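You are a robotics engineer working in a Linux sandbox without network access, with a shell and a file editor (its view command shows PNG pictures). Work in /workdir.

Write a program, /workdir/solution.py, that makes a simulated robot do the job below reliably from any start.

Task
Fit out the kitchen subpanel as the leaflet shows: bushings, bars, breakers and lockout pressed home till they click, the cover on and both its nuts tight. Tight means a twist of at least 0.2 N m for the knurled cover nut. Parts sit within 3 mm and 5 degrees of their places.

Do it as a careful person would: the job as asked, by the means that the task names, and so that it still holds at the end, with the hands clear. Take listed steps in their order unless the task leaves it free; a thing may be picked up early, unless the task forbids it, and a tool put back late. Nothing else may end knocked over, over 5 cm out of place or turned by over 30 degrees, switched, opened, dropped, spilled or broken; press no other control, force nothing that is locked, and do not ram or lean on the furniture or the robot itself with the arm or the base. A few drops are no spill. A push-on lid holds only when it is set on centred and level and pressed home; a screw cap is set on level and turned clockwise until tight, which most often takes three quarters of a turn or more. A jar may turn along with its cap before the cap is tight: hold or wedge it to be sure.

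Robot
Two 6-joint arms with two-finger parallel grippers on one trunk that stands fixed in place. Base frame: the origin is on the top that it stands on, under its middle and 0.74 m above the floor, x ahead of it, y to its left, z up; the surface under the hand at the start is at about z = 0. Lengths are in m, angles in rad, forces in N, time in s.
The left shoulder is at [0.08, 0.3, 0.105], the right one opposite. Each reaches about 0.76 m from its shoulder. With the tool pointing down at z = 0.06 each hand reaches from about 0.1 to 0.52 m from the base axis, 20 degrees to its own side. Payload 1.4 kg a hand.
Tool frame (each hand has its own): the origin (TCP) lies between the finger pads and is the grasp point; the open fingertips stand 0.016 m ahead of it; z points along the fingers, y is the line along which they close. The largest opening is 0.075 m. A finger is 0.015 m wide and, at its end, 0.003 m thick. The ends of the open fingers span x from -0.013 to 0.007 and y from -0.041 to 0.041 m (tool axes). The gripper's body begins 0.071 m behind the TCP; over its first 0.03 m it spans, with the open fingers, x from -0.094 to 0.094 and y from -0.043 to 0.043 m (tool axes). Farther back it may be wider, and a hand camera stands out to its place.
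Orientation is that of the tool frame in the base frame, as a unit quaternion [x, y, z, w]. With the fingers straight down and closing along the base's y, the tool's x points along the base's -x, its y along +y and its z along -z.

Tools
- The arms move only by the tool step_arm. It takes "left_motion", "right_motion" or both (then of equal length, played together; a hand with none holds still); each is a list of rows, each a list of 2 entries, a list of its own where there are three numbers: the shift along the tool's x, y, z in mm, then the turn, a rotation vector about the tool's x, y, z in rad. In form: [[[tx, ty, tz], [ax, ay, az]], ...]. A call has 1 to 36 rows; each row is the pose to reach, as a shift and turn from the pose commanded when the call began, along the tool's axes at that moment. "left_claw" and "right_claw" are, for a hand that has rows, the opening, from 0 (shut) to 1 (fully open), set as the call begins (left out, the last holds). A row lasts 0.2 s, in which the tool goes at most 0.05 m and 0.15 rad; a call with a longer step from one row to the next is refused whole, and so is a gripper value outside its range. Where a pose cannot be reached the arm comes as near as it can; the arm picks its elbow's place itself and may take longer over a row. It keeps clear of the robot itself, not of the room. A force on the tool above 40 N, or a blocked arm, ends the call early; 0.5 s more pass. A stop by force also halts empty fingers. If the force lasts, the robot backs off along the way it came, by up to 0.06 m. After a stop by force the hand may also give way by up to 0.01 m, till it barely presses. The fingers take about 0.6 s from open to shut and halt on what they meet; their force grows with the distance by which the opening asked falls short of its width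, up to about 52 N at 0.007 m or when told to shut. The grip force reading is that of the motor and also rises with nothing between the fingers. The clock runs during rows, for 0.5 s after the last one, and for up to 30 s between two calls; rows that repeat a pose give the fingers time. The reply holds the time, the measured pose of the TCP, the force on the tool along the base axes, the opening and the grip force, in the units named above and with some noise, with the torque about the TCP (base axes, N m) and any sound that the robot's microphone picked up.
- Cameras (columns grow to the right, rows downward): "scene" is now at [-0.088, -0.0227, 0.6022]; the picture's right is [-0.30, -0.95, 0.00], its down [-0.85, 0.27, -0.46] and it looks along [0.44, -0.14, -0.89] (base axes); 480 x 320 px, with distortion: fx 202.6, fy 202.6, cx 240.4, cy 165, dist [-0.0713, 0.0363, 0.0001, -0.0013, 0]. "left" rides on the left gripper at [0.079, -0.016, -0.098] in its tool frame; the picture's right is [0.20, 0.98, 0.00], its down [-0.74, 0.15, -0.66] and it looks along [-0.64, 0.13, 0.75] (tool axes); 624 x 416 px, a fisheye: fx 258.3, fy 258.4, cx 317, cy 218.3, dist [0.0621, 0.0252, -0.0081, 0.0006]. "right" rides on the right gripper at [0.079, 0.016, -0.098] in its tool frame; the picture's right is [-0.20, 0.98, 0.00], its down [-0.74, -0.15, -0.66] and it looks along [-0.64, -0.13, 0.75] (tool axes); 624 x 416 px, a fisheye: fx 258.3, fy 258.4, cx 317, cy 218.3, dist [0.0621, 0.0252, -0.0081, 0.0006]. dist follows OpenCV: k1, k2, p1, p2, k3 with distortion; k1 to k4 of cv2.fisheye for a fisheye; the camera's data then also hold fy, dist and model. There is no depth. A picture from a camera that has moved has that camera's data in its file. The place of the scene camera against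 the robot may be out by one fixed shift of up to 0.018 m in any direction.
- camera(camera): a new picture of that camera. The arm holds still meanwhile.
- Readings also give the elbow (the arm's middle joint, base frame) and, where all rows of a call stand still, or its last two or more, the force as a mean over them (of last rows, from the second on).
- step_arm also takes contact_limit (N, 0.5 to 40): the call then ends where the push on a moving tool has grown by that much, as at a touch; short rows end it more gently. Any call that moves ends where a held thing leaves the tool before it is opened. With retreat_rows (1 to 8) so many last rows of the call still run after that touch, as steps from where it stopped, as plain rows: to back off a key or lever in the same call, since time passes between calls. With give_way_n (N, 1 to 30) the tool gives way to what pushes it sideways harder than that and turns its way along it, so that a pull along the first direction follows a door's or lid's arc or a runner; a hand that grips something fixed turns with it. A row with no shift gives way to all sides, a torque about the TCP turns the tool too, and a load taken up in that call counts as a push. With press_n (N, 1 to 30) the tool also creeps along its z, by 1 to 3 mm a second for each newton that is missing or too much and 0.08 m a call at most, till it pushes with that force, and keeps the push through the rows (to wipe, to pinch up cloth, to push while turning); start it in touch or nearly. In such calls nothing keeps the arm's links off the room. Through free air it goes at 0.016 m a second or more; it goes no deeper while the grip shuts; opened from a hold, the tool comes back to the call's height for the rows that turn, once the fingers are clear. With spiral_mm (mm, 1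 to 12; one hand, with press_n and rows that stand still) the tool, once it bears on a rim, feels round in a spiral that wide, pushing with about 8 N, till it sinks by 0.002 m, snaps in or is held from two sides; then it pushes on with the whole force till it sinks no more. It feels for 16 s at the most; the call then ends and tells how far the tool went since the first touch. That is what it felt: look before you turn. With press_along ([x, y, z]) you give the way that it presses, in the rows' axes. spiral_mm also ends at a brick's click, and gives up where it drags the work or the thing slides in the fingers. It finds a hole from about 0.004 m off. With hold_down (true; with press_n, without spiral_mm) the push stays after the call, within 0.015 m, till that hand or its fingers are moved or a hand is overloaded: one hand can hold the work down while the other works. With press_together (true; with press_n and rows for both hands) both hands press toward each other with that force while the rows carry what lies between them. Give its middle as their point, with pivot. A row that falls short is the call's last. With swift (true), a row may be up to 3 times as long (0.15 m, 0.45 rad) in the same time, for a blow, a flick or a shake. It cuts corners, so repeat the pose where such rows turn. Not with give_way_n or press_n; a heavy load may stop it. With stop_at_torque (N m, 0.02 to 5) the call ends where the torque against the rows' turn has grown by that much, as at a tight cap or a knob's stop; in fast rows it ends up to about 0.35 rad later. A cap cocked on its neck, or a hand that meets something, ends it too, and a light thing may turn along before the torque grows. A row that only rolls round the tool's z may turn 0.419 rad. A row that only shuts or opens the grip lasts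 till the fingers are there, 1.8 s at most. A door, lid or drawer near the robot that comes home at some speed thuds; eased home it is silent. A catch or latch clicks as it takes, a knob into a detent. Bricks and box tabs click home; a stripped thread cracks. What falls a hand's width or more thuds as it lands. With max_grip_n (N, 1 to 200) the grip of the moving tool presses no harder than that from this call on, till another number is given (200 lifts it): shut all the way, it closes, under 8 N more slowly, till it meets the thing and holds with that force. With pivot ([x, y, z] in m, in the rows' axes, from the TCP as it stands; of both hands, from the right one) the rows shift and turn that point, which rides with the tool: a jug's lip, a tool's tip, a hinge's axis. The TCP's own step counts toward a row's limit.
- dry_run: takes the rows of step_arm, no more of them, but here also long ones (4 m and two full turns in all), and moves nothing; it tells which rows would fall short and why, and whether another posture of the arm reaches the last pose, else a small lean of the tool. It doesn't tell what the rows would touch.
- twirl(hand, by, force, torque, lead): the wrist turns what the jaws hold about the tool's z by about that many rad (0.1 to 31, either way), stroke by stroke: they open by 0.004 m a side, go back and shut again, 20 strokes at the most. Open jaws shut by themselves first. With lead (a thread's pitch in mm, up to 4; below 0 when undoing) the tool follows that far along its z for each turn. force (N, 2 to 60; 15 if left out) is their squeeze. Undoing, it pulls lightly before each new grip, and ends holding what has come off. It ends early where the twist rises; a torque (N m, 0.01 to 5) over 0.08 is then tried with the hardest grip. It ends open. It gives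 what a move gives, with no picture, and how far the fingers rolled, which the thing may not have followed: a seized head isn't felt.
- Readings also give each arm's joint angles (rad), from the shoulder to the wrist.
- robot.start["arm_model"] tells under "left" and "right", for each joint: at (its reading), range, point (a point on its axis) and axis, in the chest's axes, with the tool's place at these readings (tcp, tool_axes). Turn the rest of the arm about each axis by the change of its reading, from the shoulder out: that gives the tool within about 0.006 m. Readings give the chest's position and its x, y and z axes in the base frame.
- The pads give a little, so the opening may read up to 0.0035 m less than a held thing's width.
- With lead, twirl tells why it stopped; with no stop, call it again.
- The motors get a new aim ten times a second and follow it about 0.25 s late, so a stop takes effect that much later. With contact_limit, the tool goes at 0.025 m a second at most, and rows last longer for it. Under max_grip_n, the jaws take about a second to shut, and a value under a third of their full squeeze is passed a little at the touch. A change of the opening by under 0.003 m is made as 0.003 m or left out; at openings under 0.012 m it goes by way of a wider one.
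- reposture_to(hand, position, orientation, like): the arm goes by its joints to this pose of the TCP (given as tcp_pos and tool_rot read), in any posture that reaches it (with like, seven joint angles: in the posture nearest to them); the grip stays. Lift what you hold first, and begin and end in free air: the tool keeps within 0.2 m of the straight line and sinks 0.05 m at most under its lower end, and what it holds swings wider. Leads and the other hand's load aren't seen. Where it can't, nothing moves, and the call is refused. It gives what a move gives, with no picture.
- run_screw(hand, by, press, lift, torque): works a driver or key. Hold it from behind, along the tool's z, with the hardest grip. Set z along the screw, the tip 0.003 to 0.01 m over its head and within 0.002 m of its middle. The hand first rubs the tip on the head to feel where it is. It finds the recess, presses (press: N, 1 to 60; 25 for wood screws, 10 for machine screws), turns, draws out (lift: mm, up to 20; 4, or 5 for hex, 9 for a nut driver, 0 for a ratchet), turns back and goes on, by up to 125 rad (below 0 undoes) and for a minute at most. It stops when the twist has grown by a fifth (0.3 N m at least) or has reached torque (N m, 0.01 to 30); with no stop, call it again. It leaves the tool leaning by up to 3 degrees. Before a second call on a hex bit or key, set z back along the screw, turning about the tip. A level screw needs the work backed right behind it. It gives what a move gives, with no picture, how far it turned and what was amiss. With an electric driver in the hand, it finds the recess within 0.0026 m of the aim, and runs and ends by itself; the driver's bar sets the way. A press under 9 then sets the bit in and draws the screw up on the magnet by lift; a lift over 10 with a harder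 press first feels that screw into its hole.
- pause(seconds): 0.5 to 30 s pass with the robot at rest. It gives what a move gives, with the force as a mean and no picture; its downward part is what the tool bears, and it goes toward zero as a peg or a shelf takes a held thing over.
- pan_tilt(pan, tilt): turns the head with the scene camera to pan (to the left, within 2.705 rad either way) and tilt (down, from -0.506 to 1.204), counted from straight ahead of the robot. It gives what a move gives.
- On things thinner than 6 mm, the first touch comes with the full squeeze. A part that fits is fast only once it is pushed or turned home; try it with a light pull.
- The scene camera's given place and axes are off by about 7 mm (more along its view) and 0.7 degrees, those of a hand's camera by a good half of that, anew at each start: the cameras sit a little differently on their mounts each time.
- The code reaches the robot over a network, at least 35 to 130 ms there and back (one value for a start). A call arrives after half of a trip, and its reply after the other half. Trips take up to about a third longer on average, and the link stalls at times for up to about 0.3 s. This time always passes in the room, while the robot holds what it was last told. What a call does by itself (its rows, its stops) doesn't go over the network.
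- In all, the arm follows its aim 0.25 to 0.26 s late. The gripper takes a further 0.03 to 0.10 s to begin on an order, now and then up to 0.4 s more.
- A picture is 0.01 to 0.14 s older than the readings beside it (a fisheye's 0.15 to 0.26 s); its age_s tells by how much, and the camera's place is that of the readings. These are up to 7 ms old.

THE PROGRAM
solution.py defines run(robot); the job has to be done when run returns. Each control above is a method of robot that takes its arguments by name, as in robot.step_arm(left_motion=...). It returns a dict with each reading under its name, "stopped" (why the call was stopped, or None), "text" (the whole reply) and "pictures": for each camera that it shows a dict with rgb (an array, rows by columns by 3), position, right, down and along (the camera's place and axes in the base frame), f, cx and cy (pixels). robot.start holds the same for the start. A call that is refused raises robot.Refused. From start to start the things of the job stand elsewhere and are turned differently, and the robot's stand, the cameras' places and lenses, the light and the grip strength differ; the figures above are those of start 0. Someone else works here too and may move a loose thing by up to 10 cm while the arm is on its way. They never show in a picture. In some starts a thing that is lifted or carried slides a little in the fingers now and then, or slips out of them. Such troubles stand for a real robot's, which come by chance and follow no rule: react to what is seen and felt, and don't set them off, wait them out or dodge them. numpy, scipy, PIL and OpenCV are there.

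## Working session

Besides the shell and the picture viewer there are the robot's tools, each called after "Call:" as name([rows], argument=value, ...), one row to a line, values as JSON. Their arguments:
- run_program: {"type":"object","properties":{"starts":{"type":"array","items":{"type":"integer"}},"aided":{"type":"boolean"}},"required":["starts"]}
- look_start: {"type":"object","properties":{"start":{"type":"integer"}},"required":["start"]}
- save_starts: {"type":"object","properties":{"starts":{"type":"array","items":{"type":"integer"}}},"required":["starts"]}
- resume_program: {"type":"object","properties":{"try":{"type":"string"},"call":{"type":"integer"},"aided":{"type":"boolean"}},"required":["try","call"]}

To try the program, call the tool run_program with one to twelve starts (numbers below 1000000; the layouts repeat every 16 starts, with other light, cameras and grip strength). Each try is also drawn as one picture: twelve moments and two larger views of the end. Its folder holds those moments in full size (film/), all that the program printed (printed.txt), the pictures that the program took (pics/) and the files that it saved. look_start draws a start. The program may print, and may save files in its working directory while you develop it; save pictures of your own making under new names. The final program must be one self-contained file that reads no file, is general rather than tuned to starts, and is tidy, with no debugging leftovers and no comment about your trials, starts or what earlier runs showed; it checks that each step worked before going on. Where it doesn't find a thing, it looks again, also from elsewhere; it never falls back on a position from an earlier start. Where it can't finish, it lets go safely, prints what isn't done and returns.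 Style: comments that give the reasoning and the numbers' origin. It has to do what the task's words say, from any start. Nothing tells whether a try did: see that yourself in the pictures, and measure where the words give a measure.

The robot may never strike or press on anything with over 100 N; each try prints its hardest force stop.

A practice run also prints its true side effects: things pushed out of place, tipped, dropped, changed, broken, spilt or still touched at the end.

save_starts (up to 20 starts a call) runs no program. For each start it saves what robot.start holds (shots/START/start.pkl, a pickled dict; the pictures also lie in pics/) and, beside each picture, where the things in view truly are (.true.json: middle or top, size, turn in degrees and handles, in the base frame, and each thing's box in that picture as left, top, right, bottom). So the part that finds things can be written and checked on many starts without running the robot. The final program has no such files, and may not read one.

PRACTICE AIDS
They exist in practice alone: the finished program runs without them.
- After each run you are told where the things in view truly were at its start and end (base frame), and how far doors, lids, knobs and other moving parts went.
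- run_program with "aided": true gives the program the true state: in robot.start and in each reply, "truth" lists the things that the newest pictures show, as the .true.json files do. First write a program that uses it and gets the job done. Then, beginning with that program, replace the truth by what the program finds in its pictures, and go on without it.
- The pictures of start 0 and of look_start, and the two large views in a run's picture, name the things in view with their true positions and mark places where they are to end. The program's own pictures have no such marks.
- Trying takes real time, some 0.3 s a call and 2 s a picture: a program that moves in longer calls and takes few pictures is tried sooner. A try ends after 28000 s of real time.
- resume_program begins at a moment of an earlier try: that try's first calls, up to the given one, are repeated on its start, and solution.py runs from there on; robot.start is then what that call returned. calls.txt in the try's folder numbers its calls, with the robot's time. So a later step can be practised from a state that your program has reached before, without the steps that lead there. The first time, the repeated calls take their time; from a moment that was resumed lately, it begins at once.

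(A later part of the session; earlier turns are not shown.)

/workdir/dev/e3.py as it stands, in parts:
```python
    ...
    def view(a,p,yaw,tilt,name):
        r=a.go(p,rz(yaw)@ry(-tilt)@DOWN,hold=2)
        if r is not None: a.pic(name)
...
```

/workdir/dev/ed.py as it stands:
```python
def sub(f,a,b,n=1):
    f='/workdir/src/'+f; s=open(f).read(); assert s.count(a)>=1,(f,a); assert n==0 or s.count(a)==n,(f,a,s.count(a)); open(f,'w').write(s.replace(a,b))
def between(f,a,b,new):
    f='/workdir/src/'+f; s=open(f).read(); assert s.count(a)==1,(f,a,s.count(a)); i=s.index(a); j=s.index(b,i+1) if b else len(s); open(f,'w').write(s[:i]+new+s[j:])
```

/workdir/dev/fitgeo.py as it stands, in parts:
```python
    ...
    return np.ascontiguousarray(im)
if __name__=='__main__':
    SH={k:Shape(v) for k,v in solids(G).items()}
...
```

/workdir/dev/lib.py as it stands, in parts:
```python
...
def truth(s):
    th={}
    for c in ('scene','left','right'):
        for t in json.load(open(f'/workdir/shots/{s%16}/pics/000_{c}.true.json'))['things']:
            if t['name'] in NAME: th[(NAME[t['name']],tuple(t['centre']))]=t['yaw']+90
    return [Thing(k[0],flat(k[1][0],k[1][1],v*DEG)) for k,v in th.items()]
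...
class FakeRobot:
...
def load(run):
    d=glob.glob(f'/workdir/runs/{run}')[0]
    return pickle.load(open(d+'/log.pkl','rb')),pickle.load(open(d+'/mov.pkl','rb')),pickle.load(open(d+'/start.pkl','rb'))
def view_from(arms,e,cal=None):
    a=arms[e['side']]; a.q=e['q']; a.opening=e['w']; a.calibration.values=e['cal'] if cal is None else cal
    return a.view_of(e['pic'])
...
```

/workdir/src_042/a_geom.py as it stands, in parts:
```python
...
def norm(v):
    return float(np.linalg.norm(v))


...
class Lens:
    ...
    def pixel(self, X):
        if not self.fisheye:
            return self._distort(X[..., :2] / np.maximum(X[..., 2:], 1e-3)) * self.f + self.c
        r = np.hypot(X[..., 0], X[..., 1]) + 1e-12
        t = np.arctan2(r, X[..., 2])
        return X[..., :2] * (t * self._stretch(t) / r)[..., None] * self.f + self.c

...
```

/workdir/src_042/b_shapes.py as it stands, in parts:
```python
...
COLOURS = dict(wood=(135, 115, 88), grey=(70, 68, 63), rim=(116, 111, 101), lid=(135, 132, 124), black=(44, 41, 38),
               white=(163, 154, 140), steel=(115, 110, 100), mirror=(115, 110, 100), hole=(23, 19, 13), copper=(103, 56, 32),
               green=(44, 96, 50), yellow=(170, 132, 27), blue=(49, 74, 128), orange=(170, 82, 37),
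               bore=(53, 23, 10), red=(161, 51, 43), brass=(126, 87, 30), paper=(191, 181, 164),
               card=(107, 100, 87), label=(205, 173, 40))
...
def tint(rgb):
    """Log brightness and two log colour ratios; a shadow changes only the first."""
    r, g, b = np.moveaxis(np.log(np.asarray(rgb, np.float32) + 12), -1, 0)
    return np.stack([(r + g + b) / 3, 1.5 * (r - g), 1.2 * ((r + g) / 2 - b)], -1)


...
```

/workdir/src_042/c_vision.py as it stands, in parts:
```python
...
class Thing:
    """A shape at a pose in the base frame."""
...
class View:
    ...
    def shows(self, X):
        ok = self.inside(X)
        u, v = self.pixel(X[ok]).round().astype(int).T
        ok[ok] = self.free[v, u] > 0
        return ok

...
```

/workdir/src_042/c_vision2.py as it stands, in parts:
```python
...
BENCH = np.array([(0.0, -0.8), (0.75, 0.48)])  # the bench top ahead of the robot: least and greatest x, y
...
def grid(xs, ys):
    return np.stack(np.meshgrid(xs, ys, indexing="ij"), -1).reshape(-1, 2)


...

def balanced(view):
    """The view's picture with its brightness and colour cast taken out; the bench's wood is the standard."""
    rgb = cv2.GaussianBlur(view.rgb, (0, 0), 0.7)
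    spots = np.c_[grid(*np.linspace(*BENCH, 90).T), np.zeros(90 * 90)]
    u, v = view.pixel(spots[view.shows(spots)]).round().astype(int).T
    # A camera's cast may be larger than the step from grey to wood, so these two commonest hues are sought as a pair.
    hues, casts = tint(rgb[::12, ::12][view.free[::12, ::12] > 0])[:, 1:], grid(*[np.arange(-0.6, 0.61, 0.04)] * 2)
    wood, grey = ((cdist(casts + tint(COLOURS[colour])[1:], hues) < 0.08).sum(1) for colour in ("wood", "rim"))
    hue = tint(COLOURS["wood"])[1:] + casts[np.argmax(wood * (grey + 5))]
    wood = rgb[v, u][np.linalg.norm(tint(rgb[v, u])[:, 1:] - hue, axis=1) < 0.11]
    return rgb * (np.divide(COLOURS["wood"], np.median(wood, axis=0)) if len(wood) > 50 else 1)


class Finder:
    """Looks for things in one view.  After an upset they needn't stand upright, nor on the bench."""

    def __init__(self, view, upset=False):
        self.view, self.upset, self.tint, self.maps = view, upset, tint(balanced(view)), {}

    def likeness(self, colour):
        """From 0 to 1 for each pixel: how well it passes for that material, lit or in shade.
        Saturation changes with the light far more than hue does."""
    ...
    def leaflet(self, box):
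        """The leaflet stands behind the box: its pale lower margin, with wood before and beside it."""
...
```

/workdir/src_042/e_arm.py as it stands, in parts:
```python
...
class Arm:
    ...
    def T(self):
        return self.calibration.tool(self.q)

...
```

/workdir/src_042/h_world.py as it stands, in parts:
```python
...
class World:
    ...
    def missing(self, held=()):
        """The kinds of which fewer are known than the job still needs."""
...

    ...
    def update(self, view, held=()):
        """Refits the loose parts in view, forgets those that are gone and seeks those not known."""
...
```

```bash
cd /workdir; cp -r src src_044; cd dev; cat > /tmp/p1.py <<'E'
from ed import *
between('c_vision2.py','def balanced(view):','class Finder:','''def balanced(view):
    """The view's tints with its brightness and colour cast taken out; the bench's wood is the standard."""
    tints = tint(cv2.GaussianBlur(view.rgb, (0, 0), 0.7))
    spots = np.c_[grid(*np.linspace(*BENCH, 90).T), np.zeros(90 * 90)]
    u, v = view.pixel(spots[view.shows(spots)]).round().astype(int).T
    # A camera's cast may be larger than the step from grey to wood, so these two commonest hues are sought as a pair.
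    hues, casts = tints[::12, ::12][view.free[::12, ::12] > 0][:, 1:], grid(*[np.arange(-0.88, 0.89, 0.04)] * 2)
    wood, grey = ((cdist(casts + tint(COLOURS[colour])[1:], hues) < 0.08).sum(1) for colour in ("wood", "rim"))
    hue = tint(COLOURS["wood"])[1:] + casts[np.argmax(wood * (grey + 5))]
    wood = tints[v, u][np.linalg.norm(tints[v, u, 1:] - hue, axis=1) < 0.11]
    return tints + (tint(COLOURS["wood"]) - np.median(wood, axis=0) if len(wood) > 50 else 0)


''')
sub('c_vision2.py','tint(balanced(view))','balanced(view)')
sub('b_shapes.py','''"""Log brightness and two log colour ratios; a shadow changes only the first."""''','''"""Log brightness and two log colour ratios; a shadow changes only the first.  With the toe of the
    camera's tone curve allowed for by the 12, a colour cast shifts dark and pale things alike."""''')
E
PYTHONPATH=.:$PYTHONPATH python /tmp/p1.py; cat > t132.py <<'E'
from lib import *
# t132 : recall of the finder in survey pictures under made-up camera faults.  argv: names of faults
import multiprocessing as mp
def dev_print(*a): pass
def lin(x): x=x/255.; return np.where(x<0.04045,x/12.92,((x+0.055)/1.055)**2.4)
def srgb(x): x=np.clip(x,0,1); return 255*np.where(x<0.0031308,12.92*x,1.055*x**(1/2.4)-0.055)
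def fault(rgb,name,rng):
    rgb=rgb.astype(np.float32); disc=rgb.max(2,keepdims=True)>0
    g=dict(warm=(2.2,0.82,0.5),cool=(0.55,1.0,1.6),green=(0.7,1.35,0.7),pink=(1.3,0.7,1.3),dark=(0.14,)*3,bright=(2.6,)*3).get(name)
    if g: rgb=srgb(lin(rgb)*np.array(g))
    if name=='dark': rgb=rgb+rng.normal(0,1.0,rgb.shape)
    if name=='blur': rgb=cv2.GaussianBlur(rgb,(0,0),1.1)
    if name=='grain': rgb=rgb+rng.normal(0,6,rgb.shape)
    if name=='haze': rgb=srgb(lin(rgb)*0.85+0.04)
    return np.clip(rgb*disc+0.5,0,255).astype(np.uint8)
def one(a):
    run,name=a; log,mov,st=load(run); arms={k:Arm(FakeRobot(st),k) for k in ('left','right')}; rng=np.random.default_rng(0)
    idx=[i for i,e in enumerate(log[:30]) if e['name']=='survey']; idx=[i for i in idx if i-idx[0]==idx.index(i)]
    true=[Thing(k,T) for k,T in log[idx[-1]+1]['things']]+[t for t in truth(int(run.split('start')[1])) if t.kind=='main']
    w=World(list(arms.values())); w.box,w.leaflet=true[:2]; w.leaflet=Thing('leaflet',w.leaflet.T.copy())
    for i in idx:
        e=dict(log[i]); e['pic']=dict(e['pic'],rgb=fault(e['pic']['rgb'],name,rng)); w.update(view_from(arms,e))
    false=[p.kind for p in w.loose if not any(t.kind==p.kind and norm((t.middle-p.middle)[:2])<0.02 for t in true)]
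    return run,w.missing(),false
if __name__=='__main__':
    runs=[os.path.basename(d) for d in sorted(glob.glob('/workdir/runs/'+os.environ.get('R','044')+'_start*'))]
    with mp.Pool(2) as p:
        for name in sys.argv[1:]:
            t=time.time(); r=p.map(one,[(x,name) for x in runs if name=='none' or x[-3:] not in ('264','268')])
            print(name,'missing',[(x[0][-3:],x[1]) for x in r if x[1]],'false',[(x[0][-3:],x[2]) for x in r if x[2]],round(time.time()-t),flush=True)
E
timeout 560 python t132.py none warm cool dark bright
```

```text
none missing [] false [] 57
    new yellow [ 0.425 -0.518 -0.004] -10 up [-0.  0.  1.] -4.0
    new yellow [ 0.327 -0.598 -0.003] 5 up [-0.  0.  1.] -2.6
    new yellow [ 0.321 -0.542 -0.001] -4 up [-0.  0.  1.] -1.3
    new blue [ 0.312 -0.486 -0.002] 22 up [-0. -0.  1.] -2.4
    new bushing [ 0.112 -0.584 -0.002] 0 up [-0. -0.  1.] -1.8
    new lockout [ 0.212 -0.683  0.   ] -52 up [-0. -0.  1.] 0.4
    new white [ 0.426 -0.583 -0.003] -19 up [-0.  0.  1.] -3.2
    see yellow -0.05 0.67 169 0.33 [ 0.9 -0.7  2.9  0.2 -0.5 -0.4]
    new blue [ 0.319 -0.416 -0.001] 7 up [-0.  0.  1.] -0.6
    new bushing [ 0.197 -0.458 -0.001] 0 up [-0. -0.  1.] -1.4
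    new bushing [ 0.137 -0.488 -0.002] 0 up [-0.  0.  1.] -1.7
    new main [ 0.429 -0.432 -0.002] -10 up [-0.  0.  1.] -2.1
    see yellow 0.01 1.0 36 0.16 [-4.5  1.3 -1.1  0.5  0.9 -1.1]
    see white -0.4 0.95 39 0.32 [ 3.9  2.   1.1 -0.3 -0.1  0.5]
    new bushing [ 0.262 -0.354 -0.004] 0 up [-0. -0.  1.] -3.7
    new ground [ 0.551  0.125 -0.002] -26 up [-0. -0.  1.] -2.3
    new cover [ 0.321  0.167 -0.   ] 11 up [-0.  0.  1.] -0.3
    new nut [ 0.6    0.039 -0.001] 0 up [-0. -0.  1.] -0.8
    new nut [0.668 0.029 0.001] 0 up [-0. -0.  1.] 1.4
    new neutral [ 0.569 -0.056 -0.003] -2 up [-0. -0.  1.] -3.5
    new cover [ 0.279  0.172 -0.001] 15 up [-0.  0.  1.] -0.8
    new nut [ 0.447  0.111 -0.001] 0 up [-0. -0.  1.] -1.0
    new ground [ 0.549  0.131 -0.007] 7 up [-0.  0.  1.] -6.7
    new neutral [ 0.534  0.033 -0.007] 12 up [-0. -0.  1.] -7.1
    new nut [ 0.652  0.034 -0.002] 0 up [-0. -0.  1.] -2.3
    new yellow [ 0.426 -0.518 -0.005] 10 up [-0.  0.  1.] -5.2
    new yellow [ 0.304 -0.535 -0.001] -7 up [-0.  0.  1.] -1.3
    new yellow [ 0.369 -0.63  -0.002] -17 up [-0. -0.  1.] -2.3
    new bushing [ 0.245 -0.621 -0.002] 0 up [-0. -0.  1.] -1.6
    new white [ 0.469 -0.601 -0.005] 25 up [-0.  0.  1.] -5.0
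    new blue [ 0.309 -0.417 -0.   ] 0 up [-0.  0.  1.] -0.3
    new blue [ 0.332 -0.484 -0.001] -4 up [-0.  0.  1.] -0.5
    new bushing [ 0.227 -0.472 -0.002] 0 up [-0. -0.  1.] -2.3
    new bushing [ 0.149 -0.478 -0.001] 0 up [-0.  0.  1.] -1.5
    new lockout [ 0.146 -0.546 -0.001] -81 up [-0. -0.  1.] -0.8
    new main [ 0.418 -0.403 -0.003] -10 up [-0. -0.  1.] -3.2
    new bushing [ 0.22  -0.399  0.   ] 0 up [-0. -0.  1.] 0.3
    new bushing [ 0.24  -0.535 -0.003] 0 up [-0. -0.  1.] -2.6
    new lockout [ 0.115 -0.595 -0.001] -83 up [-0. -0.  1.] -0.8
    new yellow [ 0.341 -0.552 -0.001] 6 up [-0. -0.  1.] -0.8
    new yellow [ 0.259 -0.47   0.   ] -5 up [-0.  0.  1.] 0.2
    new yellow [ 0.401 -0.43  -0.002] 3 up [-0. -0.  1.] -2.4
    new blue [ 0.257 -0.4    0.001] 1 up [-0.  0.  1.] 0.6
    new bushing [ 0.119 -0.496 -0.002] 0 up [-0.  0.  1.] -2.3
    new white [ 0.459 -0.514 -0.001] -5 up [-0.  0.  1.] -1.2
    new main [ 0.378 -0.351 -0.003] -8 up [-0. -0.  1.] -3.2
    new ground [ 0.466  0.204 -0.005] -2 up [-0. -0.  1.] -4.5
    new cover [ 0.265  0.207 -0.003] 17 up [-0.  0.  1.] -2.7
    new nut [ 0.4   -0.016 -0.001] 0 up [-0. -0.  1.] -1.2
    new nut [ 0.546  0.176 -0.001] 0 up [-0.  0.  1.] -1.0
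    new blue [ 0.27  -0.349 -0.   ] -1 up [-0.  0.  1.] -0.0
    new bushing [ 0.176 -0.307 -0.002] 0 up [-0. -0.  1.] -1.6
    see main -0.38 0.99 37 0.42 [ 2.2 -2.3 -0.4 -0.2  0.1 -1.4]
    new neutral [ 0.441  0.103 -0.003] 20 up [-0.  0.  1.] -2.8
    new bushing [ 0.137 -0.42  -0.004] 0 up [-0. -0.  1.] -3.8
    new ground [ 0.506  0.088 -0.002] -25 up [-0. -0.  1.] -1.8
    new cover [ 0.273  0.204 -0.001] 3 up [-0. -0.  1.] -1.4
    new nut [ 0.602 -0.018 -0.003] 0 up [-0.  0.  1.] -3.2
    new nut [ 0.559  0.066 -0.003] 0 up [-0. -0.  1.] -3.5
    new neutral [ 0.418  0.046 -0.004] -9 up [-0. -0.  1.] -4.3
    new yellow [ 0.33  -0.572 -0.002] 2 up [-0. -0.  1.] -1.8
    new bushing [ 0.239 -0.553 -0.003] 0 up [-0. -0.  1.] -2.8
    new lockout [ 0.241 -0.642 -0.001] -81 up [-0. -0.  1.] -0.5
    new white [ 0.427 -0.574 -0.004] 29 up [-0.  0.  1.] -4.3
    new yellow [ 0.427 -0.473 -0.003] -13 up [-0.  0.  1.] -3.0
    new yellow [ 0.315 -0.498 -0.001] 5 up [-0.  0.  1.] -0.7
    new blue [ 0.324 -0.445 -0.001] 1 up [-0.  0.  1.] -0.9
    new blue [ 0.338 -0.379 -0.001] -5 up [-0. -0.  1.] -1.2
    new bushing [ 0.158 -0.468 -0.003] 0 up [-0. -0.  1.] -2.8
    new bushing [ 0.263 -0.365 -0.003] 0 up [-0. -0.  1.] -2.7
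    new main [ 0.446 -0.369 -0.004] 19 up [-0. -0.  1.] -4.0
    see yellow 0.07 0.79 59 0.17 [-1.   1.1 -1.7 -0.3  0.7 -0. ]
    new bushing [ 0.165 -0.233  0.   ] 0 up [-0. -0.  1.] 0.1
    new yellow [ 0.351 -0.609 -0.001] -27 up [-0. -0.  1.] -0.9
    new bushing [ 0.243 -0.554 -0.003] 0 up [-0.  0.  1.] -2.7
    new lockout [ 0.154 -0.579  0.001] -69 up [-0.  0.  1.] 0.5
    new yellow [ 0.318 -0.532  0.   ] 8 up [-0.  0.  1.] 0.3
    new yellow [ 0.441 -0.497 -0.003] 13 up [-0.  0.  1.] -2.7
    new blue [ 0.342 -0.466 -0.001] -6 up [-0.  0.  1.] -1.2
    new blue [ 0.38  -0.412 -0.003] -13 up [-0.  0.  1.] -3.0
    new bushing [ 0.191 -0.497 -0.002] 0 up [-0.  0.  1.] -1.7
    new bushing [ 0.292 -0.386 -0.003] 0 up [-0. -0.  1.] -2.5
    new white [ 0.448 -0.6   -0.002] -13 up [-0.  0.  1.] -1.9
    new ground [ 0.542  0.163 -0.005] -35 up [-0.  0.  1.] -5.1
    new cover [0.326 0.175 0.002] -12 up [-0.  0.  1.] 1.7
    new nut [ 0.524  0.041 -0.001] 0 up [-0. -0.  1.] -0.5
    new bushing [ 0.15  -0.31  -0.004] 0 up [-0. -0.  1.] -4.3
    new main [ 0.468 -0.327 -0.004] 2 up [-0. -0.  1.] -3.6
    new neutral [ 0.483  0.054 -0.001] -1 up [-0.  0.  1.] -0.5
    new nut [ 0.616  0.017 -0.002] 0 up [-0.  0.  1.] -2.4
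    new ground [ 0.476  0.074 -0.002] -1 up [-0. -0.  1.] -2.5
    new cover [ 0.316  0.163 -0.002] 12 up [-0.  0.  1.] -2.2
    new neutral [ 0.525  0.013 -0.006] -26 up [-0.  0.  1.] -5.5
    new nut [ 0.6    0.072 -0.004] 0 up [-0. -0.  1.] -4.2
    new nut [ 0.44  -0.088 -0.001] 0 up [-0. -0.  1.] -1.5
    new yellow [ 0.339 -0.639  0.001] 18 up [-0.  0.  1.] 1.1
    new yellow [ 0.335 -0.533  0.   ] 9 up [-0.  0.  1.] 0.5
    new yellow [ 0.453 -0.532 -0.001] 2 up [-0. -0.  1.] -0.9
    new blue [ 0.322 -0.479 -0.   ] -1 up [-0.  0.  1.] -0.0
    new bushing [ 0.223 -0.617 -0.001] 0 up [-0.  0.  1.] -1.1
    new white [ 0.505 -0.579 -0.001] -4 up [-0.  0.  1.] -1.0
    new main [ 0.428 -0.408 -0.003] 20 up [-0.  0.  1.] -2.8
    new blue [ 0.314 -0.395 -0.   ] -8 up [-0.  0.  1.] -0.2
    new bushing [ 0.143 -0.363 -0.001] 0 up [-0. -0.  1.] -1.4
    new bushing [ 0.155 -0.466 -0.002] 0 up [-0.  0.  1.] -1.5
    new bushing [ 0.236 -0.452 -0.002] 0 up [-0. -0.  1.] -1.6
    new lockout [ 0.187 -0.525  0.001] -63 up [-0. -0.  1.] 0.9
    new yellow [ 0.317 -0.687 -0.   ] 0 up [-0.  0.  1.] -0.1
    new yellow [ 0.327 -0.632  0.001] 3 up [-0.  0.  1.] 0.8
    new blue [ 0.321 -0.519 -0.001] 2 up [-0.  0.  1.] -0.8
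    new blue [ 0.333 -0.569 -0.001] 2 up [-0.  0.  1.] -1.1
    new bushing [ 0.22  -0.726  0.   ] 0 up [-0.  0.  1.] 0.0
    new bushing [ 0.143 -0.627  0.002] 0 up [-0.  0.  1.] 2.2
    new bushing [ 0.181 -0.552  0.001] 0 up [-0.  0.  1.] 1.2
    new lockout [ 0.251 -0.798  0.001] -54 up [-0. -0.  1.] 0.7
    new white [ 0.424 -0.722 -0.001] -11 up [-0.  0.  1.] -0.9
    new main [ 0.426 -0.503 -0.004] -11 up [-0. -0.  1.] -3.7
    new yellow [ 0.424 -0.617 -0.   ] -7 up [-0.  0.  1.] -0.3
    new bushing [ 0.225 -0.489  0.001] 0 up [-0.  0.  1.] 0.9
    see main -0.14 0.58 55 0.24 [-1.8  3.6  0.6  0.3 -0.   1.1]
    new cover [ 0.213 -0.048  0.003] -24 up [-0. -0.  1.] 3.0
    new ground [0.421 0.117 0.002] 17 up [-0.  0.  1.] 2.2
    new neutral [ 0.536 -0.103 -0.002] 3 up [-0.  0.  1.] -1.6
    new nut [ 0.595 -0.023 -0.001] 0 up [-0.  0.  1.] -1.0
    new nut [ 0.452 -0.162 -0.   ] 0 up [-0. -0.  1.] -0.4
    new yellow [ 0.469 -0.459 -0.003] 4 up [-0.  0.  1.] -3.3
    new yellow [ 0.335 -0.532 -0.001] -11 up [-0.  0.  1.] -1.5
    new yellow [ 0.433 -0.531 -0.003] 7 up [-0.  0.  1.] -2.7
    new blue [ 0.375 -0.471 -0.003] -4 up [-0.  0.  1.] -3.0
    new bushing [ 0.144 -0.601 -0.001] 0 up [-0.  0.  1.] -0.9
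    new bushing [ 0.207 -0.538 -0.001] 0 up [-0. -0.  1.] -0.6
    new lockout [ 0.131 -0.661  0.   ] -85 up [-0. -0.  1.]    new yellow [ 0.327 -0.632  0.001] 3 up [-0.  0.  1.] 0.8
    new yellow [ 0.317 -0.688 -0.001] 1 up [-0.  0.  1.] -0.6
    new blue [ 0.321 -0.519 -0.001] 2 up [-0.  0.  1.] -0.8
    new blue [ 0.333 -0.569 -0.001] 2 up [-0.  0.  1.] -1.0
    new bushing [ 0.22  -0.727 -0.001] 0 up [-0.  0.  1.] -1.1
    new bushing [ 0.142 -0.628 -0.001] 0 up [-0.  0.  1.] -0.5
    new bushing [ 0.181 -0.553 -0.   ] 0 up [-0.  0.  1.] -0.0
    new lockout [ 0.251 -0.798  0.001] -54 up [-0. -0.  1.] 0.7
    new white [ 0.424 -0.722 -0.001] -11 up [-0.  0.  1.] -0.9
    new main [ 0.426 -0.503 -0.004] -11 up [-0. -0.  1.] -3.8
    new yellow [ 0.424 -0.617 -0.   ] -7 up [-0.  0.  1.] -0.3
    new bushing [ 0.223 -0.489 -0.002] 0 up [-0. -0.  1.] -2.1
    see main -0.14 0.58 56 0.24 [-1.2  3.7 -0.   0.1 -0.   1. ]
    new cover [ 0.213 -0.048  0.003] -24 up [-0. -0.  1.] 2.8
    new ground [0.421 0.117 0.002] 17 up [-0.  0.  1.] 2.3
    new neutral [ 0.535 -0.103 -0.002] 3 up [-0.  0.  1.] -1.5
    new nut [ 0.595 -0.023 -0.001] 0 up [-0.  0.  1.] -0.9
    new nut [ 0.452 -0.162 -0.   ] 0 up [-0. -0.  1.] -0.5
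    new yellow [ 0.469 -0.458 -0.003] 4 up [-0.  0.  1.] -3.3
    new yellow [ 0.335 -0.532 -0.001] -11 up [-0.  0.  1.] -1.3
    new yellow [ 0.433 -0.531 -0.003] 7 up [-0.  0.  1.] -2.7
    new blue [ 0.375 -0.471 -0.003] -5 up [-0.  0.  1.] -2.8
    new bushing [ 0.144 -0.601 -0.001] 0 up [-0.  0.  1.] -1.3
    new bushing [ 0.207 -0.538 -0.002] 0 up [-0.  0.  1.] -1.7
    new lockout [ 0.131 -0.661  0.001] -84 up [-0. -0.  1.] 0.7
    new white [ 0.455 -0.601 -0.003] 3 up [-0.  0.  1.] -3.1
    new blue [ 0.327 -0.377 -0.002] 33 up [-0. -0.  1.] -1.7
    new bushing [ 0.143 -0.465 -0.001] 0 up [-0. -0.  1.] -1.4
    new main [ 0.454 -0.392 -0.003] 11 up [-0. -0.  1.] -3.0
    new bushing [ 0.186 -0.326 -0.001] 0 up [-0. -0.  1.] -1.0
    new ground [ 0.54   0.122 -0.003] 21 up [-0. -0.  1.] -2.8
    new cover [0.289 0.161 0.001] 11 up [-0. -0.  1.] 0.6
    new neutral [ 0.462  0.028 -0.002] -22 up [-0.  0.  1.] -2.3
    new nut [ 0.596 -0.028 -0.002] 0 up [-0. -0.  1.] -2.1
    new nut [ 0.573  0.049 -0.001] 0 up [-0. -0.  1.] -1.1
    new cover [ 0.273  0.169 -0.001] -9 up [-0. -0.  1.] -1.4
    new ground [ 0.56   0.03  -0.011] -30 up [-0.  0.  1.] -10.7
    new neutral [ 0.505  0.038 -0.009] 1 up [-0.  0.  1.] -9.4
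    new nut [ 0.591  0.126 -0.006] 0 up [-0. -0.  1.] -6.1
    new nut [ 0.499 -0.049 -0.006] 0 up [-0. -0.  1.] -5.7
    new yellow [ 0.322 -0.533 -0.002] 4 up [-0.  0.  1.] -2.4
    new yellow [ 0.337 -0.644 -0.002] -14 up [-0. -0.  1.] -1.6
    new bushing [ 0.208 -0.574  0.001] 0 up [-0.  0.  1.] 0.6
    new white [ 0.457 -0.564 -0.004] 10 up [-0. -0.  1.] -4.1
    new yellow [ 0.536 -0.511 -0.003] -4 up [-0. -0.  1.] -3.4
    new blue [ 0.334 -0.431  0.001] 1 up [-0. -0.  1.] 0.7
    new blue [ 0.321 -0.476 -0.001] 2 up [-0. -0.  1.] -0.7
    new bushing [ 0.239 -0.465  0.   ] 0 up [-0.  0.  1.] 0.3
    new bushing [ 0.333 -0.384 -0.001] 0 up [-0.  0.  1.] -0.8
    new lockout [ 0.131 -0.535  0.001] -55 up [-0. -0.  1.] 0.8
    new main [ 0.431 -0.435 -0.003] 5 up [-0. -0.  1.] -3.1
    new bushing [ 0.168 -0.361  0.   ] 0 up [-0. -0.  1.] 0.2
    see bushing -0.08 0.6 33 0.28 [-4.3  1.2  1.5  0.  -0.2 -0. ]
    new yellow [ 0.31  -0.527 -0.003] -14 up [-0.  0.  1.] -2.6
    new yellow [ 0.308 -0.598  0.   ] 0 up [-0.  0.  1.] 0.2
    new yellow [ 0.427 -0.504 -0.004] 6 up [-0.  0.  1.] -3.7
    new bushing [ 0.189 -0.572 -0.   ] 0 up [-0. -0.  1.] -0.1
    new lockout [ 0.112 -0.587  0.002] -91 up [-0. -0.  1.] 2.2
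    new white [ 0.421 -0.587 -0.002] 28 up [-0.  0.  1.] -2.0
    new main [ 0.441 -0.406 -0.004] 38 up [-0. -0.  1.] -3.5
    see white -0.06 0.95 42 0.35 [ 1.1 -4.3  0.5  0.1  0.2 -3.5]
    new blue [ 0.323 -0.426 -0.001] 2 up [-0.  0.  1.] -1.5
    new bushing [ 0.234 -0.476 -0.002] 0 up [-0. -0.  1.] -1.6
    new bushing [ 0.159 -0.45  -0.001] 0 up [-0.  0.  1.] -1.5
    new bushing [ 0.327 -0.366  0.   ] 0 up [-0.  0.  1.] 0.3
    see yellow -0.17 0.81 41 0.24 [-6.   0.1  3.5 -0.3  1.1 -0.2]
    new blue [ 0.191 -0.343 -0.   ] 22 up [-0.  0.  1.] -0.0
    new ground [ 0.543  0.148 -0.003] -25 up [-0.  0.  1.] -3.2
    new cover [0.284 0.17  0.001] -30 up [-0.  0.  1.] 1.4
    new neutral [ 0.483 -0.044 -0.003] 22 up [-0. -0.  1.] -3.0
    new nut [ 0.548  0.021 -0.   ] 0 up [-0. -0.  1.] -0.5
    new nut [ 0.608  0.034 -0.002] 0 up [-0. -0.  1.] -1.9
    new yellow [ 0.322 -0.533  0.   ] -11 up [-0.  0.  1.] 0.5
    new yellow [ 0.443 -0.488 -0.003] -6 up [-0. -0.  1.] -3.1
    new yellow [ 0.355 -0.59  -0.   ] -1 up [-0.  0.  1.] -0.3
    new blue [ 0.333 -0.483 -0.   ] 4 up [-0.  0.  1.] -0.1
    new bushing [ 0.296 -0.644 -0.001] 0 up [-0. -0.  1.] -1.4
    new lockout [ 0.164 -0.597  0.002] -60 up [-0. -0.  1.] 2.5
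    new white [ 0.513 -0.575 -0.003] 15 up [-0.  0.  1.] -2.8
    new blue [ 0.333 -0.42  -0.   ] 17 up [-0.  0.  1.] -0.2
    new bushing [ 0.118 -0.503 -0.001] 0 up [-0. -0.  1.] -0.6
    new main [ 0.433 -0.407 -0.003] -5 up [-0. -0.  1.] -2.8
    new bushing [ 0.163 -0.428 -0.002] 0 up [-0.  0.  1.] -2.0
    new bushing [ 0.207 -0.356 -0.002] 0 up [-0.  0.  1.] -2.5
    new ground [ 0.447  0.224 -0.   ] 33 up [-0.  0.  1.] -0.1
    new cover [0.271 0.158 0.002] -1 up [-0. -0.  1.] 1.8
    new nut [ 0.433  0.028 -0.   ] 0 up [-0.  0.  1.] -0.5
    new neutral [ 0.426  0.112 -0.002] 16 up [-0.  0.  1.] -2.4
    new nut [ 0.674  0.021 -0.002] 0 up [-0. -0.  1.] -1.7
    new yellow [ 0.414 -0.615 -0.004] -173 up [-0.  0.  1.] -4.2
    new yellow [ 0.331 -0.543 -0.001] 13 up [-0. -0.  1.] -1.1
    new yellow [ 0.423 -0.483 -0.003] -15 up [-0.  0.  1.] -2.9
    new bushing [ 0.195 -0.598 -0.001] 0 up [-0.  0.  1.] -1.2
    new lockout [ 0.371 -0.688 -0.003] 81 up [-0. -0.  1.] -3.0
    new white [ 0.551 -0.562 -0.004] 1 up [-0.  0.  1.] -3.5
    new blue [ 0.309 -0.38  -0.002] 5 up [-0. -0.  1.] -1.9
    new blue [ 0.317 -0.475 -0.001] -10 up [-0. -0.  1.] -0.8
    new bushing [ 0.197 -0.466 -0.002] 0 up [-0. -0.  1.] -2.4
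    new bushing [ 0.177 -0.519 -0.002] 0 up [-0.  0.  1.] -1.7
    new main [ 0.437 -0.398 -0.004] 18 up [-0. -0.  1.] -3.6
    see yellow 0.07 0.79 121 0.35 [ 3.4  0.1 -0.2 -0.6 -1.   5.5]
    new bushing [ 0.194 -0.365 -0.002] 0 up [-0.  0.  1.] -1.7
    new ground [ 0.523  0.13  -0.002] -5 up [-0.  0.  1.] -2.3
    new cover [0.267 0.163 0.001] -9 up [-0. -0.  1.] 0.8
    new nut [ 0.428  0.12  -0.001] 0 up [-0. -0.  1.] -0.6
    new neutral [ 0.55   0.016 -0.002] 22 up [-0.  0.  1.] -2.4
    new nut [ 0.619  0.009 -0.001] 0 up [-0. -0.  1.] -1.0
    new yellow [ 0.425 -0.518 -0.004] -10 up [-0.  0.  1.] -3.8
    new yellow [ 0.327 -0.598 -0.002] 5 up [-0.  0.  1.] -2.5
    new yellow [ 0.321 -0.542 -0.002] -4 up [-0.  0.  1.] -1.6
< truncated lines 243-687 >
... lockout [ 0.146 -0.546 -0.001] -81 up [-0. -0.  1.] -1.4
    new main [ 0.417 -0.403 -0.003] -10 up [-0. -0.  1.] -3.1
    new bushing [ 0.219 -0.399  0.   ] 0 up [-0. -0.  1.] 0.4
    new ground [ 0.506  0.088 -0.002] -25 up [-0. -0.  1.] -1.8
    new cover [ 0.273  0.204 -0.001] 3 up [-0. -0.  1.] -1.4
    new nut [ 0.602 -0.017 -0.003] 0 up [-0.  0.  1.] -3.1
    new nut [ 0.558  0.066 -0.003] 0 up [-0. -0.  1.] -2.7
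    new neutral [ 0.417  0.046 -0.004] -9 up [-0. -0.  1.] -4.1
    new yellow [ 0.33  -0.573 -0.002] 2 up [-0. -0.  1.] -2.2
    new bushing [ 0.239 -0.553 -0.002] 0 up [-0. -0.  1.] -2.1
    new lockout [ 0.241 -0.641 -0.001] -81 up [-0. -0.  1.] -0.5
    new white [ 0.427 -0.574 -0.004] 29 up [-0.  0.  1.] -4.2
    new yellow [ 0.427 -0.473 -0.003] -13 up [-0.  0.  1.] -2.6
    new yellow [ 0.315 -0.498 -0.001] 5 up [-0.  0.  1.] -0.7
    new blue [ 0.324 -0.445 -0.001] 1 up [-0.  0.  1.] -1.0
    new blue [ 0.338 -0.379 -0.001] -5 up [-0. -0.  1.] -1.2
    new bushing [ 0.158 -0.468 -0.003] 0 up [-0.  0.  1.] -3.3
    new bushing [ 0.263 -0.365 -0.003] 0 up [-0. -0.  1.] -2.8
    new main [ 0.442 -0.367 -0.002] 23 up [-0. -0.  1.] -2.2
    see yellow 0.07 0.79 59 0.17 [-0.9  1.  -1.5 -0.2  0.4 -0.2]
    new bushing [ 0.164 -0.233  0.001] 0 up [-0. -0.  1.] 0.7
    new yellow [ 0.413 -0.615 -0.003] 7 up [-0.  0.  1.] -3.3
    new yellow [ 0.423 -0.483 -0.003] -15 up [-0.  0.  1.] -2.8
    new yellow [ 0.332 -0.544 -0.002] 13 up [-0. -0.  1.] -1.6
    new bushing [ 0.195 -0.598 -0.002] 0 up [-0.  0.  1.] -1.6
    new lockout [ 0.371 -0.688 -0.003] 81 up [-0. -0.  1.] -2.8
    new white [ 0.551 -0.562 -0.004] 1 up [-0.  0.  1.] -3.5
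    new blue [ 0.31  -0.38  -0.002] 5 up [-0. -0.  1.] -2.0
    new blue [ 0.317 -0.475 -0.001] -10 up [-0. -0.  1.] -0.7
    new bushing [ 0.197 -0.466 -0.002] 0 up [-0.  0.  1.] -2.0
    new bushing [ 0.177 -0.519 -0.001] 0 up [-0.  0.  1.] -1.5
    new main [ 0.436 -0.398 -0.003] 18 up [-0. -0.  1.] -3.3
    new bushing [ 0.194 -0.365 -0.002] 0 up [-0.  0.  1.] -1.6
    new ground [ 0.523  0.13  -0.002] -4 up [-0.  0.  1.] -2.3
    new cover [0.267 0.163 0.001] -9 up [-0. -0.  1.] 0.8
    new nut [0.427 0.119 0.   ] 0 up [-0. -0.  1.] 0.3
    new neutral [ 0.55   0.016 -0.002] 22 up [-0.  0.  1.] -2.2
    new nut [ 0.619  0.008 -0.001] 0 up [-0.  0.  1.] -0.6
    new yellow [ 0.425 -0.518 -0.004] -10 up [-0.  0.  1.] -3.6
    new yellow [ 0.321 -0.542 -0.001] -4 up [-0.  0.  1.] -1.1
    new yellow [ 0.327 -0.598 -0.002] 5 up [-0.  0.  1.] -2.5
    new blue [ 0.312 -0.486 -0.002] 22 up [-0. -0.  1.] -2.4
    new bushing [ 0.114 -0.583  0.001] 0 up [-0.  0.  1.] 0.9
    new lockout [ 0.212 -0.683  0.001] -52 up [-0. -0.  1.] 0.6
    new white [ 0.426 -0.582 -0.003] -19 up [-0.  0.  1.] -3.1
    see yellow -0.03 0.69 169 0.33 [ 1.1 -0.6  2.7  0.2 -0.6 -0.4]
    new blue [ 0.319 -0.416 -0.001] 7 up [-0.  0.  1.] -0.6
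    new bushing [ 0.197 -0.458  0.002] 0 up [-0.  0.  1.] 1.7
    new bushing [ 0.137 -0.487  0.002] 0 up [-0.  0.  1.] 1.9
    new main [ 0.429 -0.432 -0.002] -10 up [-0.  0.  1.] -2.1
    see yellow -0.04 0.98 37 0.16 [-4.1  0.8 -2.2  0.3  0.5 -0.9]
    see white -0.4 0.95 39 0.32 [ 3.9  2.   1.1 -0.3 -0.1  0.5]
    new bushing [ 0.263 -0.354 -0.   ] 0 up [-0.  0.  1.] -0.0
    new ground [ 0.551  0.125 -0.002] -26 up [-0. -0.  1.] -2.3
    new cover [ 0.322  0.168 -0.001] 11 up [-0. -0.  1.] -1.0
    new nut [ 0.6    0.039 -0.001] 0 up [-0. -0.  1.] -0.8
    new nut [0.668 0.029 0.001] 0 up [-0. -0.  1.] 1.4
    new neutral [ 0.569 -0.056 -0.003] -2 up [-0. -0.  1.] -3.5
    new cover [ 0.28   0.172 -0.001] 15 up [-0.  0.  1.] -1.0
    new nut [ 0.447  0.111 -0.001] 0 up [-0. -0.  1.] -1.0
    new ground [ 0.549  0.131 -0.007] 7 up [-0.  0.  1.] -6.7
    new neutral [ 0.534  0.033 -0.007] 12 up [-0. -0.  1.] -7.2
    new nut [ 0.652  0.034 -0.002] 0 up [-0. -0.  1.] -2.4
    new yellow [ 0.304 -0.535 -0.001] -8 up [-0.  0.  1.] -1.1
    new yellow [ 0.426 -0.518 -0.005] 10 up [-0. -0.  1.] -5.0
    new yellow [ 0.369 -0.63  -0.002] -17 up [-0. -0.  1.] -2.0
    new bushing [ 0.244 -0.62   0.003] 0 up [-0.  0.  1.] 2.6
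    new white [ 0.468 -0.601 -0.004] 26 up [-0.  0.  1.] -4.2
    new blue [ 0.309 -0.417 -0.   ] 0 up [-0.  0.  1.] -0.3
    new blue [ 0.332 -0.484 -0.001] -4 up [-0.  0.  1.] -0.5
    new bushing [ 0.227 -0.471  0.001] 0 up [-0. -0.  1.] 1.4
    new bushing [ 0.149 -0.477  0.003] 0 up [-0.  0.  1.] 3.2
    new lockout [ 0.146 -0.546 -0.   ] -81 up [-0. -0.  1.] -0.4
    new main [ 0.418 -0.403 -0.003] -10 up [-0. -0.  1.] -3.2
    new bushing [ 0.219 -0.399  0.002] 0 up [-0. -0.  1.] 1.5
    new ground [ 0.506  0.088 -0.002] -25 up [-0. -0.  1.] -1.8
    new cover [ 0.274  0.204 -0.002] 3 up [-0. -0.  1.] -1.7
    new nut [ 0.602 -0.018 -0.003] 0 up [-0.  0.  1.] -3.3
    new nut [ 0.559  0.066 -0.003] 0 up [-0. -0.  1.] -3.3
    new neutral [ 0.417  0.046 -0.004] -9 up [-0. -0.  1.] -4.1
    new yellow [ 0.33  -0.572 -0.002] 2 up [-0. -0.  1.] -1.7
    new bushing [ 0.238 -0.552  0.001] 0 up [-0. -0.  1.] 1.4
    new lockout [ 0.241 -0.641 -0.   ] -81 up [-0. -0.  1.] -0.1
    new white [ 0.426 -0.574 -0.004] 29 up [-0.  0.  1.] -3.6
    new yellow [ 0.427 -0.473 -0.003] -13 up [-0.  0.  1.] -3.5
    new yellow [ 0.315 -0.498 -0.001] 5 up [-0.  0.  1.] -0.5
    new blue [ 0.324 -0.445 -0.001] 1 up [-0.  0.  1.] -0.9
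    new blue [ 0.338 -0.379 -0.001] -5 up [-0. -0.  1.] -1.2
    new bushing [ 0.159 -0.467  0.002] 0 up [-0.  0.  1.] 2.4
    new bushing [ 0.263 -0.365  0.001] 0 up [-0.  0.  1.] 0.5
    new main [ 0.446 -0.369 -0.004] 19 up [-0. -0.  1.] -4.2
    see yellow 0.06 0.78 59 0.17 [-1.3  1.4 -1.7 -0.2  0.7  0.4]
    new bushing [ 0.164 -0.233  0.004] 0 up [-0.  0.  1.] 4.0
    new yellow [ 0.414 -0.615 -0.004] -173 up [-0. -0.  1.] -4.2
    new yellow [ 0.331 -0.543 -0.001] 13 up [-0. -0.  1.] -1.0
    new yellow [ 0.423 -0.483 -0.003] -15 up [-0. -0.  1.] -2.9
    new bushing [ 0.195 -0.597  0.   ] 0 up [-0.  0.  1.] 0.1
    new lockout [ 0.371 -0.688 -0.003] 81 up [-0. -0.  1.] -3.0
    new white [ 0.551 -0.562 -0.003] 1 up [-0.  0.  1.] -3.5
    new blue [ 0.309 -0.38  -0.002] 5 up [-0. -0.  1.] -1.9
    new blue [ 0.317 -0.475 -0.001] -10 up [-0. -0.  1.] -0.8
    new bushing [ 0.197 -0.466 -0.001] 0 up [-0.  0.  1.] -1.4
    new bushing [ 0.177 -0.519  0.   ] 0 up [-0. -0.  1.] 0.4
    new main [ 0.437 -0.398 -0.004] 18 up [-0. -0.  1.] -3.6
    new bushing [ 0.194 -0.365 -0.002] 0 up [-0.  0.  1.] -1.9
    new ground [ 0.523  0.13  -0.002] -5 up [-0.  0.  1.] -2.3
    new cover [0.267 0.163 0.001] -9 up [-0. -0.  1.] 0.7
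    new nut [ 0.428  0.12  -0.001] 0 up [-0.  0.  1.] -0.6
    new neutral [ 0.55   0.016 -0.002] 22 up [-0.  0.  1.] -2.4
    new nut [ 0.619  0.009 -0.001] 0 up [-0. -0.  1.] -1.0
 -14 up [-0.  0.  1.] -3.0
    new bushing [ 0.292 -0.386 -0.002] 0 up [-0. -0.  1.] -2.4
    new white [ 0.448 -0.6   -0.002] -13 up [-0.  0.  1.] -1.9
    new ground [ 0.54   0.162 -0.004] -35 up [-0. -0.  1.] -3.9
    new cover [0.326 0.175 0.002] -12 up [-0. -0.  1.] 1.8
    new nut [ 0.523  0.041 -0.   ] 0 up [-0. -0.  1.] -0.1
    new bushing [ 0.15  -0.31  -0.004] 0 up [-0.  0.  1.] -3.9
    new main [ 0.467 -0.326 -0.003] 2 up [-0. -0.  1.] -3.3
    new neutral [ 0.483  0.054 -0.001] -1 up [-0.  0.  1.] -0.7
    new nut [ 0.616  0.017 -0.002] 0 up [-0. -0.  1.] -2.4
    new ground [0.471 0.075 0.   ] -3 up [-0. -0.  1.] 0.2
    new cover [ 0.316  0.163 -0.002] 12 up [-0.  0.  1.] -2.3
    new neutral [ 0.524  0.013 -0.005] -26 up [-0.  0.  1.] -5.4
    new nut [ 0.6    0.073 -0.004] 0 up [-0. -0.  1.] -3.7
    new nut [ 0.439 -0.085 -0.   ] 0 up [-0.  0.  1.] -0.0
    new yellow [ 0.339 -0.639  0.001] 18 up [-0.  0.  1.] 1.1
    new yellow [ 0.335 -0.534  0.   ] 9 up [-0.  0.  1.] 0.3
    new yellow [ 0.454 -0.532 -0.001] 2 up [-0. -0.  1.] -1.1
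    new blue [ 0.322 -0.479 -0.   ] -1 up [-0.  0.  1.] -0.1
    new bushing [ 0.223 -0.617 -0.   ] 0 up [-0.  0.  1.] -0.4
    new white [ 0.505 -0.579 -0.001] -4 up [-0.  0.  1.] -1.0
    new main [ 0.428 -0.408 -0.003] 20 up [-0.  0.  1.] -2.7
    new blue [ 0.313 -0.395 -0.   ] -8 up [-0.  0.  1.] -0.1
    new bushing [ 0.155 -0.465 -0.001] 0 up [-0.  0.  1.] -1.0
    new bushing [ 0.236 -0.451 -0.   ] 0 up [-0. -0.  1.] -0.5
    new bushing [ 0.143 -0.364 -0.002] 0 up [-0. -0.  1.] -2.1
    new lockout [ 0.187 -0.525  0.001] -63 up [-0. -0.  1.] 0.8
    new yellow [ 0.327 -0.632  0.001] 3 up [-0.  0.  1.] 0.9
    new yellow [ 0.317 -0.687 -0.   ] 0 up [-0.  0.  1.] -0.1
    new blue [ 0.321 -0.519 -0.001] 2 up [-0.  0.  1.] -0.8
    new blue [ 0.333 -0.569 -0.001] 2 up [-0.  0.  1.] -1.0
    new bushing [ 0.221 -0.726  0.001] 0 up [-0.  0.  1.] 0.7
    new bushing [ 0.144 -0.626  0.003] 0 up [-0.  0.  1.] 3.5
    new lockout [ 0.251 -0.798  0.001] -54 up [-0. -0.  1.] 0.7
    new white [ 0.424 -0.722 -0.001] -11 up [-0.  0.  1.] -0.8
    new main [ 0.426 -0.503 -0.004] -11 up [-0. -0.  1.] -3.8
    new yellow [ 0.424 -0.617 -0.   ] -7 up [-0.  0.  1.] -0.2
    new bushing [ 0.181 -0.552  0.002] 0 up [-0.  0.  1.] 1.8
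    see main -0.13 0.59 56 0.24 [-1.2  3.7 -0.   0.1 -0.   1. ]
    new bushing [ 0.226 -0.491 -0.003] 0 up [-0.  0.  1.] -3.4
    new cover [ 0.214 -0.047  0.002] -24 up [-0. -0.  1.] 2.1
    new ground [0.421 0.117 0.002] 17 up [-0.  0.  1.] 2.3
    new neutral [ 0.535 -0.103 -0.002] 3 up [-0.  0.  1.] -1.5
    new nut [ 0.595 -0.023 -0.001] 0 up [-0.  0.  1.] -1.0
    new nut [ 0.452 -0.162 -0.   ] 0 up [-0. -0.  1.] -0.4
    new yellow [ 0.335 -0.532 -0.001] -11 up [-0.  0.  1.] -1.2
    new yellow [ 0.432 -0.531 -0.003] 7 up [-0.  0.  1.] -2.7
    new yellow [ 0.47  -0.459 -0.003] 3 up [-0. -0.  1.] -3.5
    new blue [ 0.375 -0.471 -0.003] -5 up [-0.  0.  1.] -2.8
    new bushing [ 0.145 -0.6    0.001] 0 up [-0. -0.  1.] 0.5
    new bushing [ 0.208 -0.537  0.002] 0 up [-0. -0.  1.] 1.5
    new lockout [ 0.131 -0.661  0.001] -84 up [-0. -0.  1.] 0.7
    new white [ 0.455 -0.601 -0.003] 3 up [-0.  0.  1.] -3.0
    new blue [ 0.327 -0.377 -0.002] 33 up [-0. -0.  1.] -1.7
    new bushing [ 0.143 -0.464  0.002] 0 up [-0.  0.  1.] 1.9
    new main [ 0.454 -0.392 -0.003] 11 up [-0. -0.  1.] -3.1
    new bushing [ 0.187 -0.326  0.   ] 0 up [-0. -0.  1.] 0.2
    new ground [ 0.54   0.122 -0.003] 21 up [-0. -0.  1.] -2.9
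    new cover [0.289 0.161 0.   ] 11 up [-0. -0.  1.] 0.5
    new neutral [ 0.462  0.028 -0.002] -22 up [-0.  0.  1.] -2.4
    new nut [ 0.573  0.049 -0.001] 0 up [-0. -0.  1.] -1.2
    new nut [ 0.596 -0.028 -0.002] 0 up [-0. -0.  1.] -2.1
    new yellow [ 0.31  -0.527 -0.003] -14 up [-0.  0.  1.] -2.6
    new yellow [ 0.308 -0.598  0.   ] 0 up [-0.  0.  1.] 0.3
    new bushing [ 0.19  -0.572  0.001] 0 up [-0. -0.  1.] 0.9
    new lockout [ 0.112 -0.587  0.003] -91 up [-0. -0.  1.] 2.8
    new white [ 0.42  -0.587 -0.002] 28 up [-0.  0.  1.] -1.7
    new main [ 0.441 -0.406 -0.003] 38 up [-0. -0.  1.] -3.4
    see white -0.06 0.97 40 0.35 [ 1.1 -4.8  0.9  0.   0.3 -5.9]
    new yellow [ 0.428 -0.504 -0.003] 6 up [-0.  0.  1.] -3.0
    new blue [ 0.323 -0.426 -0.002] 2 up [-0.  0.  1.] -1.5
    new bushing [ 0.233 -0.475  0.003] 0 up [-0.  0.  1.] 2.8
    new bushing [ 0.327 -0.367  0.002] 0 up [-0.  0.  1.] 1.9
    new bushing [ 0.159 -0.449  0.004] 0 up [-0.  0.  1.] 3.9
    see yellow -0.34 0.82 28 0.24 [-5.8 -0.8  3.6  0.1  0.9  0.6]
    new blue [ 0.191 -0.343 -0.   ] 22 up [-0.  0.  1.] -0.0
    new ground [ 0.542  0.148 -0.003] -25 up [-0.  0.  1.] -2.7
    new nut [ 0.548  0.021 -0.001] 0 up [-0. -0.  1.] -0.6
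    new nut [ 0.608  0.034 -0.002] 0 up [-0. -0.  1.] -2.0
    new lockout [ 0.115 -0.595 -0.001] -83 up [-0. -0.  1.] -0.6
    new yellow [ 0.34  -0.551 -0.   ] 5 up [-0. -0.  1.] -0.2
    new yellow [ 0.259 -0.47   0.001] -5 up [-0.  0.  1.] 0.7
    new blue [ 0.257 -0.4    0.   ] 1 up [-0.  0.  1.] 0.4
    new bushing [ 0.243 -0.534  0.001] 0 up [-0.  0.  1.] 0.9
    new bushing [ 0.12  -0.495 -0.001] 0 up [-0. -0.  1.] -1.3
    new white [ 0.458 -0.514 -0.   ] -5 up [-0. -0.  1.] -0.3
    new main [ 0.378 -0.351 -0.003] -8 up [-0. -0.  1.] -3.2
    new ground [ 0.466  0.204 -0.004] -2 up [-0. -0.  1.] -4.2
    new cover [ 0.265  0.207 -0.003] 17 up [-0.  0.  1.] -2.9
    new nut [ 0.4   -0.016 -0.001] 0 up [-0. -0.  1.] -1.2
    new nut [ 0.546  0.176 -0.001] 0 up [-0.  0.  1.] -0.9
    new blue [ 0.27  -0.348  0.   ] -1 up [-0.  0.  1.] 0.3
    new bushing [ 0.176 -0.307 -0.002] 0 up [-0. -0.  1.] -1.7
    see main -0.3 0.42 64 0.42 [11.6 -5.   4.   0.   0.  24.3]
    new neutral [ 0.441  0.103 -0.003] 20 up [-0.  0.  1.] -3.2
    new yellow [ 0.401 -0.43  -0.001] 3 up [-0. -0.  1.] -1.2
    new bushing [ 0.138 -0.42  -0.003] 0 up [-0. -0.  1.] -3.4
    new main [ 0.377 -0.351 -0.001] -8 up [-0.  0.  1.] -1.3
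    new yellow [ 0.351 -0.609 -0.001] -27 up [-0.  0.  1.] -0.8
    new bushing [ 0.243 -0.554  0.   ] 0 up [-0.  0.  1.] 0.5
    new lockout [ 0.154 -0.579  0.001] -69 up [-0.  0.  1.] 0.9
    new yellow [ 0.318 -0.532  0.001] 7 up [-0.  0.  1.] 0.5
    new yellow [ 0.44  -0.497 -0.002] 13 up [-0.  0.  1.] -2.4
    new blue [ 0.342 -0.466 -0.001] -6 up [-0.  0.  1.] -1.1
    new blue [ 0.38  -0.412 -0.003] -13 up [-0.  0.  1.] -3.0
    new bushing [ 0.292 -0.386 -0.   ] 0 up [-0.  0.  1.] -0.1
    new bushing [ 0.19  -0.496  0.003] 0 up [-0.  0.  1.] 2.5
    new white [ 0.447 -0.599 -0.002] -13 up [-0.  0.  1.] -1.6
    new ground [ 0.542  0.163 -0.005] -35 up [-0.  0.  1.] -5.1
    new cover [0.326 0.176 0.002] -12 up [-0.  0.  1.] 1.5
    new nut [ 0.523  0.041 -0.   ] 0 up [-0. -0.  1.] -0.2
    new bushing [ 0.15  -0.311 -0.004] 0 up [-0. -0.  1.] -4.4
    new main [ 0.468 -0.327 -0.004] 2 up [-0. -0.  1.] -3.6
    new neutral [ 0.483  0.054 -0.   ] -1 up [-0.  0.  1.] -0.3
    new nut [ 0.616  0.017 -0.003] 0 up [-0.  0.  1.] -2.5
    new ground [ 0.475  0.074 -0.002] -1 up [-0. -0.  1.] -2.2
    new cover [ 0.316  0.163 -0.002] 12 up [-0. -0.  1.] -2.3
    new neutral [ 0.524  0.014 -0.005] -26 up [-0.  0.  1.] -5.1
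    new nut [ 0.6    0.072 -0.004] 0 up [-0. -0.  1.] -4.3
    new nut [ 0.44  -0.088 -0.001] 0 up [-0. -0.  1.] -1.4
    new yellow [ 0.335 -0.533  0.   ] 9 up [-0.  0.  1.] 0.4
    new yellow [ 0.339 -0.639  0.001] 18 up [-0.  0.  1.] 1.0
    new yellow [ 0.453 -0.532 -0.001] 2 up [-0. -0.  1.] -0.8
    new blue [ 0.322 -0.479 -0.   ] -1 up [-0.  0.  1.] -0.0
    new bushing [ 0.223 -0.617 -0.   ] 0 up [-0.  0.  1.] -0.5
    new white [ 0.505 -0.579 -0.001] -4 up [-0.  0.  1.] -0.9
    new main [ 0.428 -0.408 -0.003] 20 up [-0.  0.  1.] -2.8
    new blue [ 0.313 -0.395 -0.   ] -8 up [-0.  0.  1.] -0.1
    new bushing [ 0.143 -0.363 -0.001] 0 up [-0. -0.  1.] -1.2
    new bushing [ 0.236 -0.451 -0.001] 0 up [-0. -0.  1.] -1.1
    new bushing [ 0.155 -0.466 -0.002] 0 up [-0.  0.  1.] -1.7
    new lockout [ 0.187 -0.526  0.   ] -62 up [-0. -0.  1.] 0.4
```

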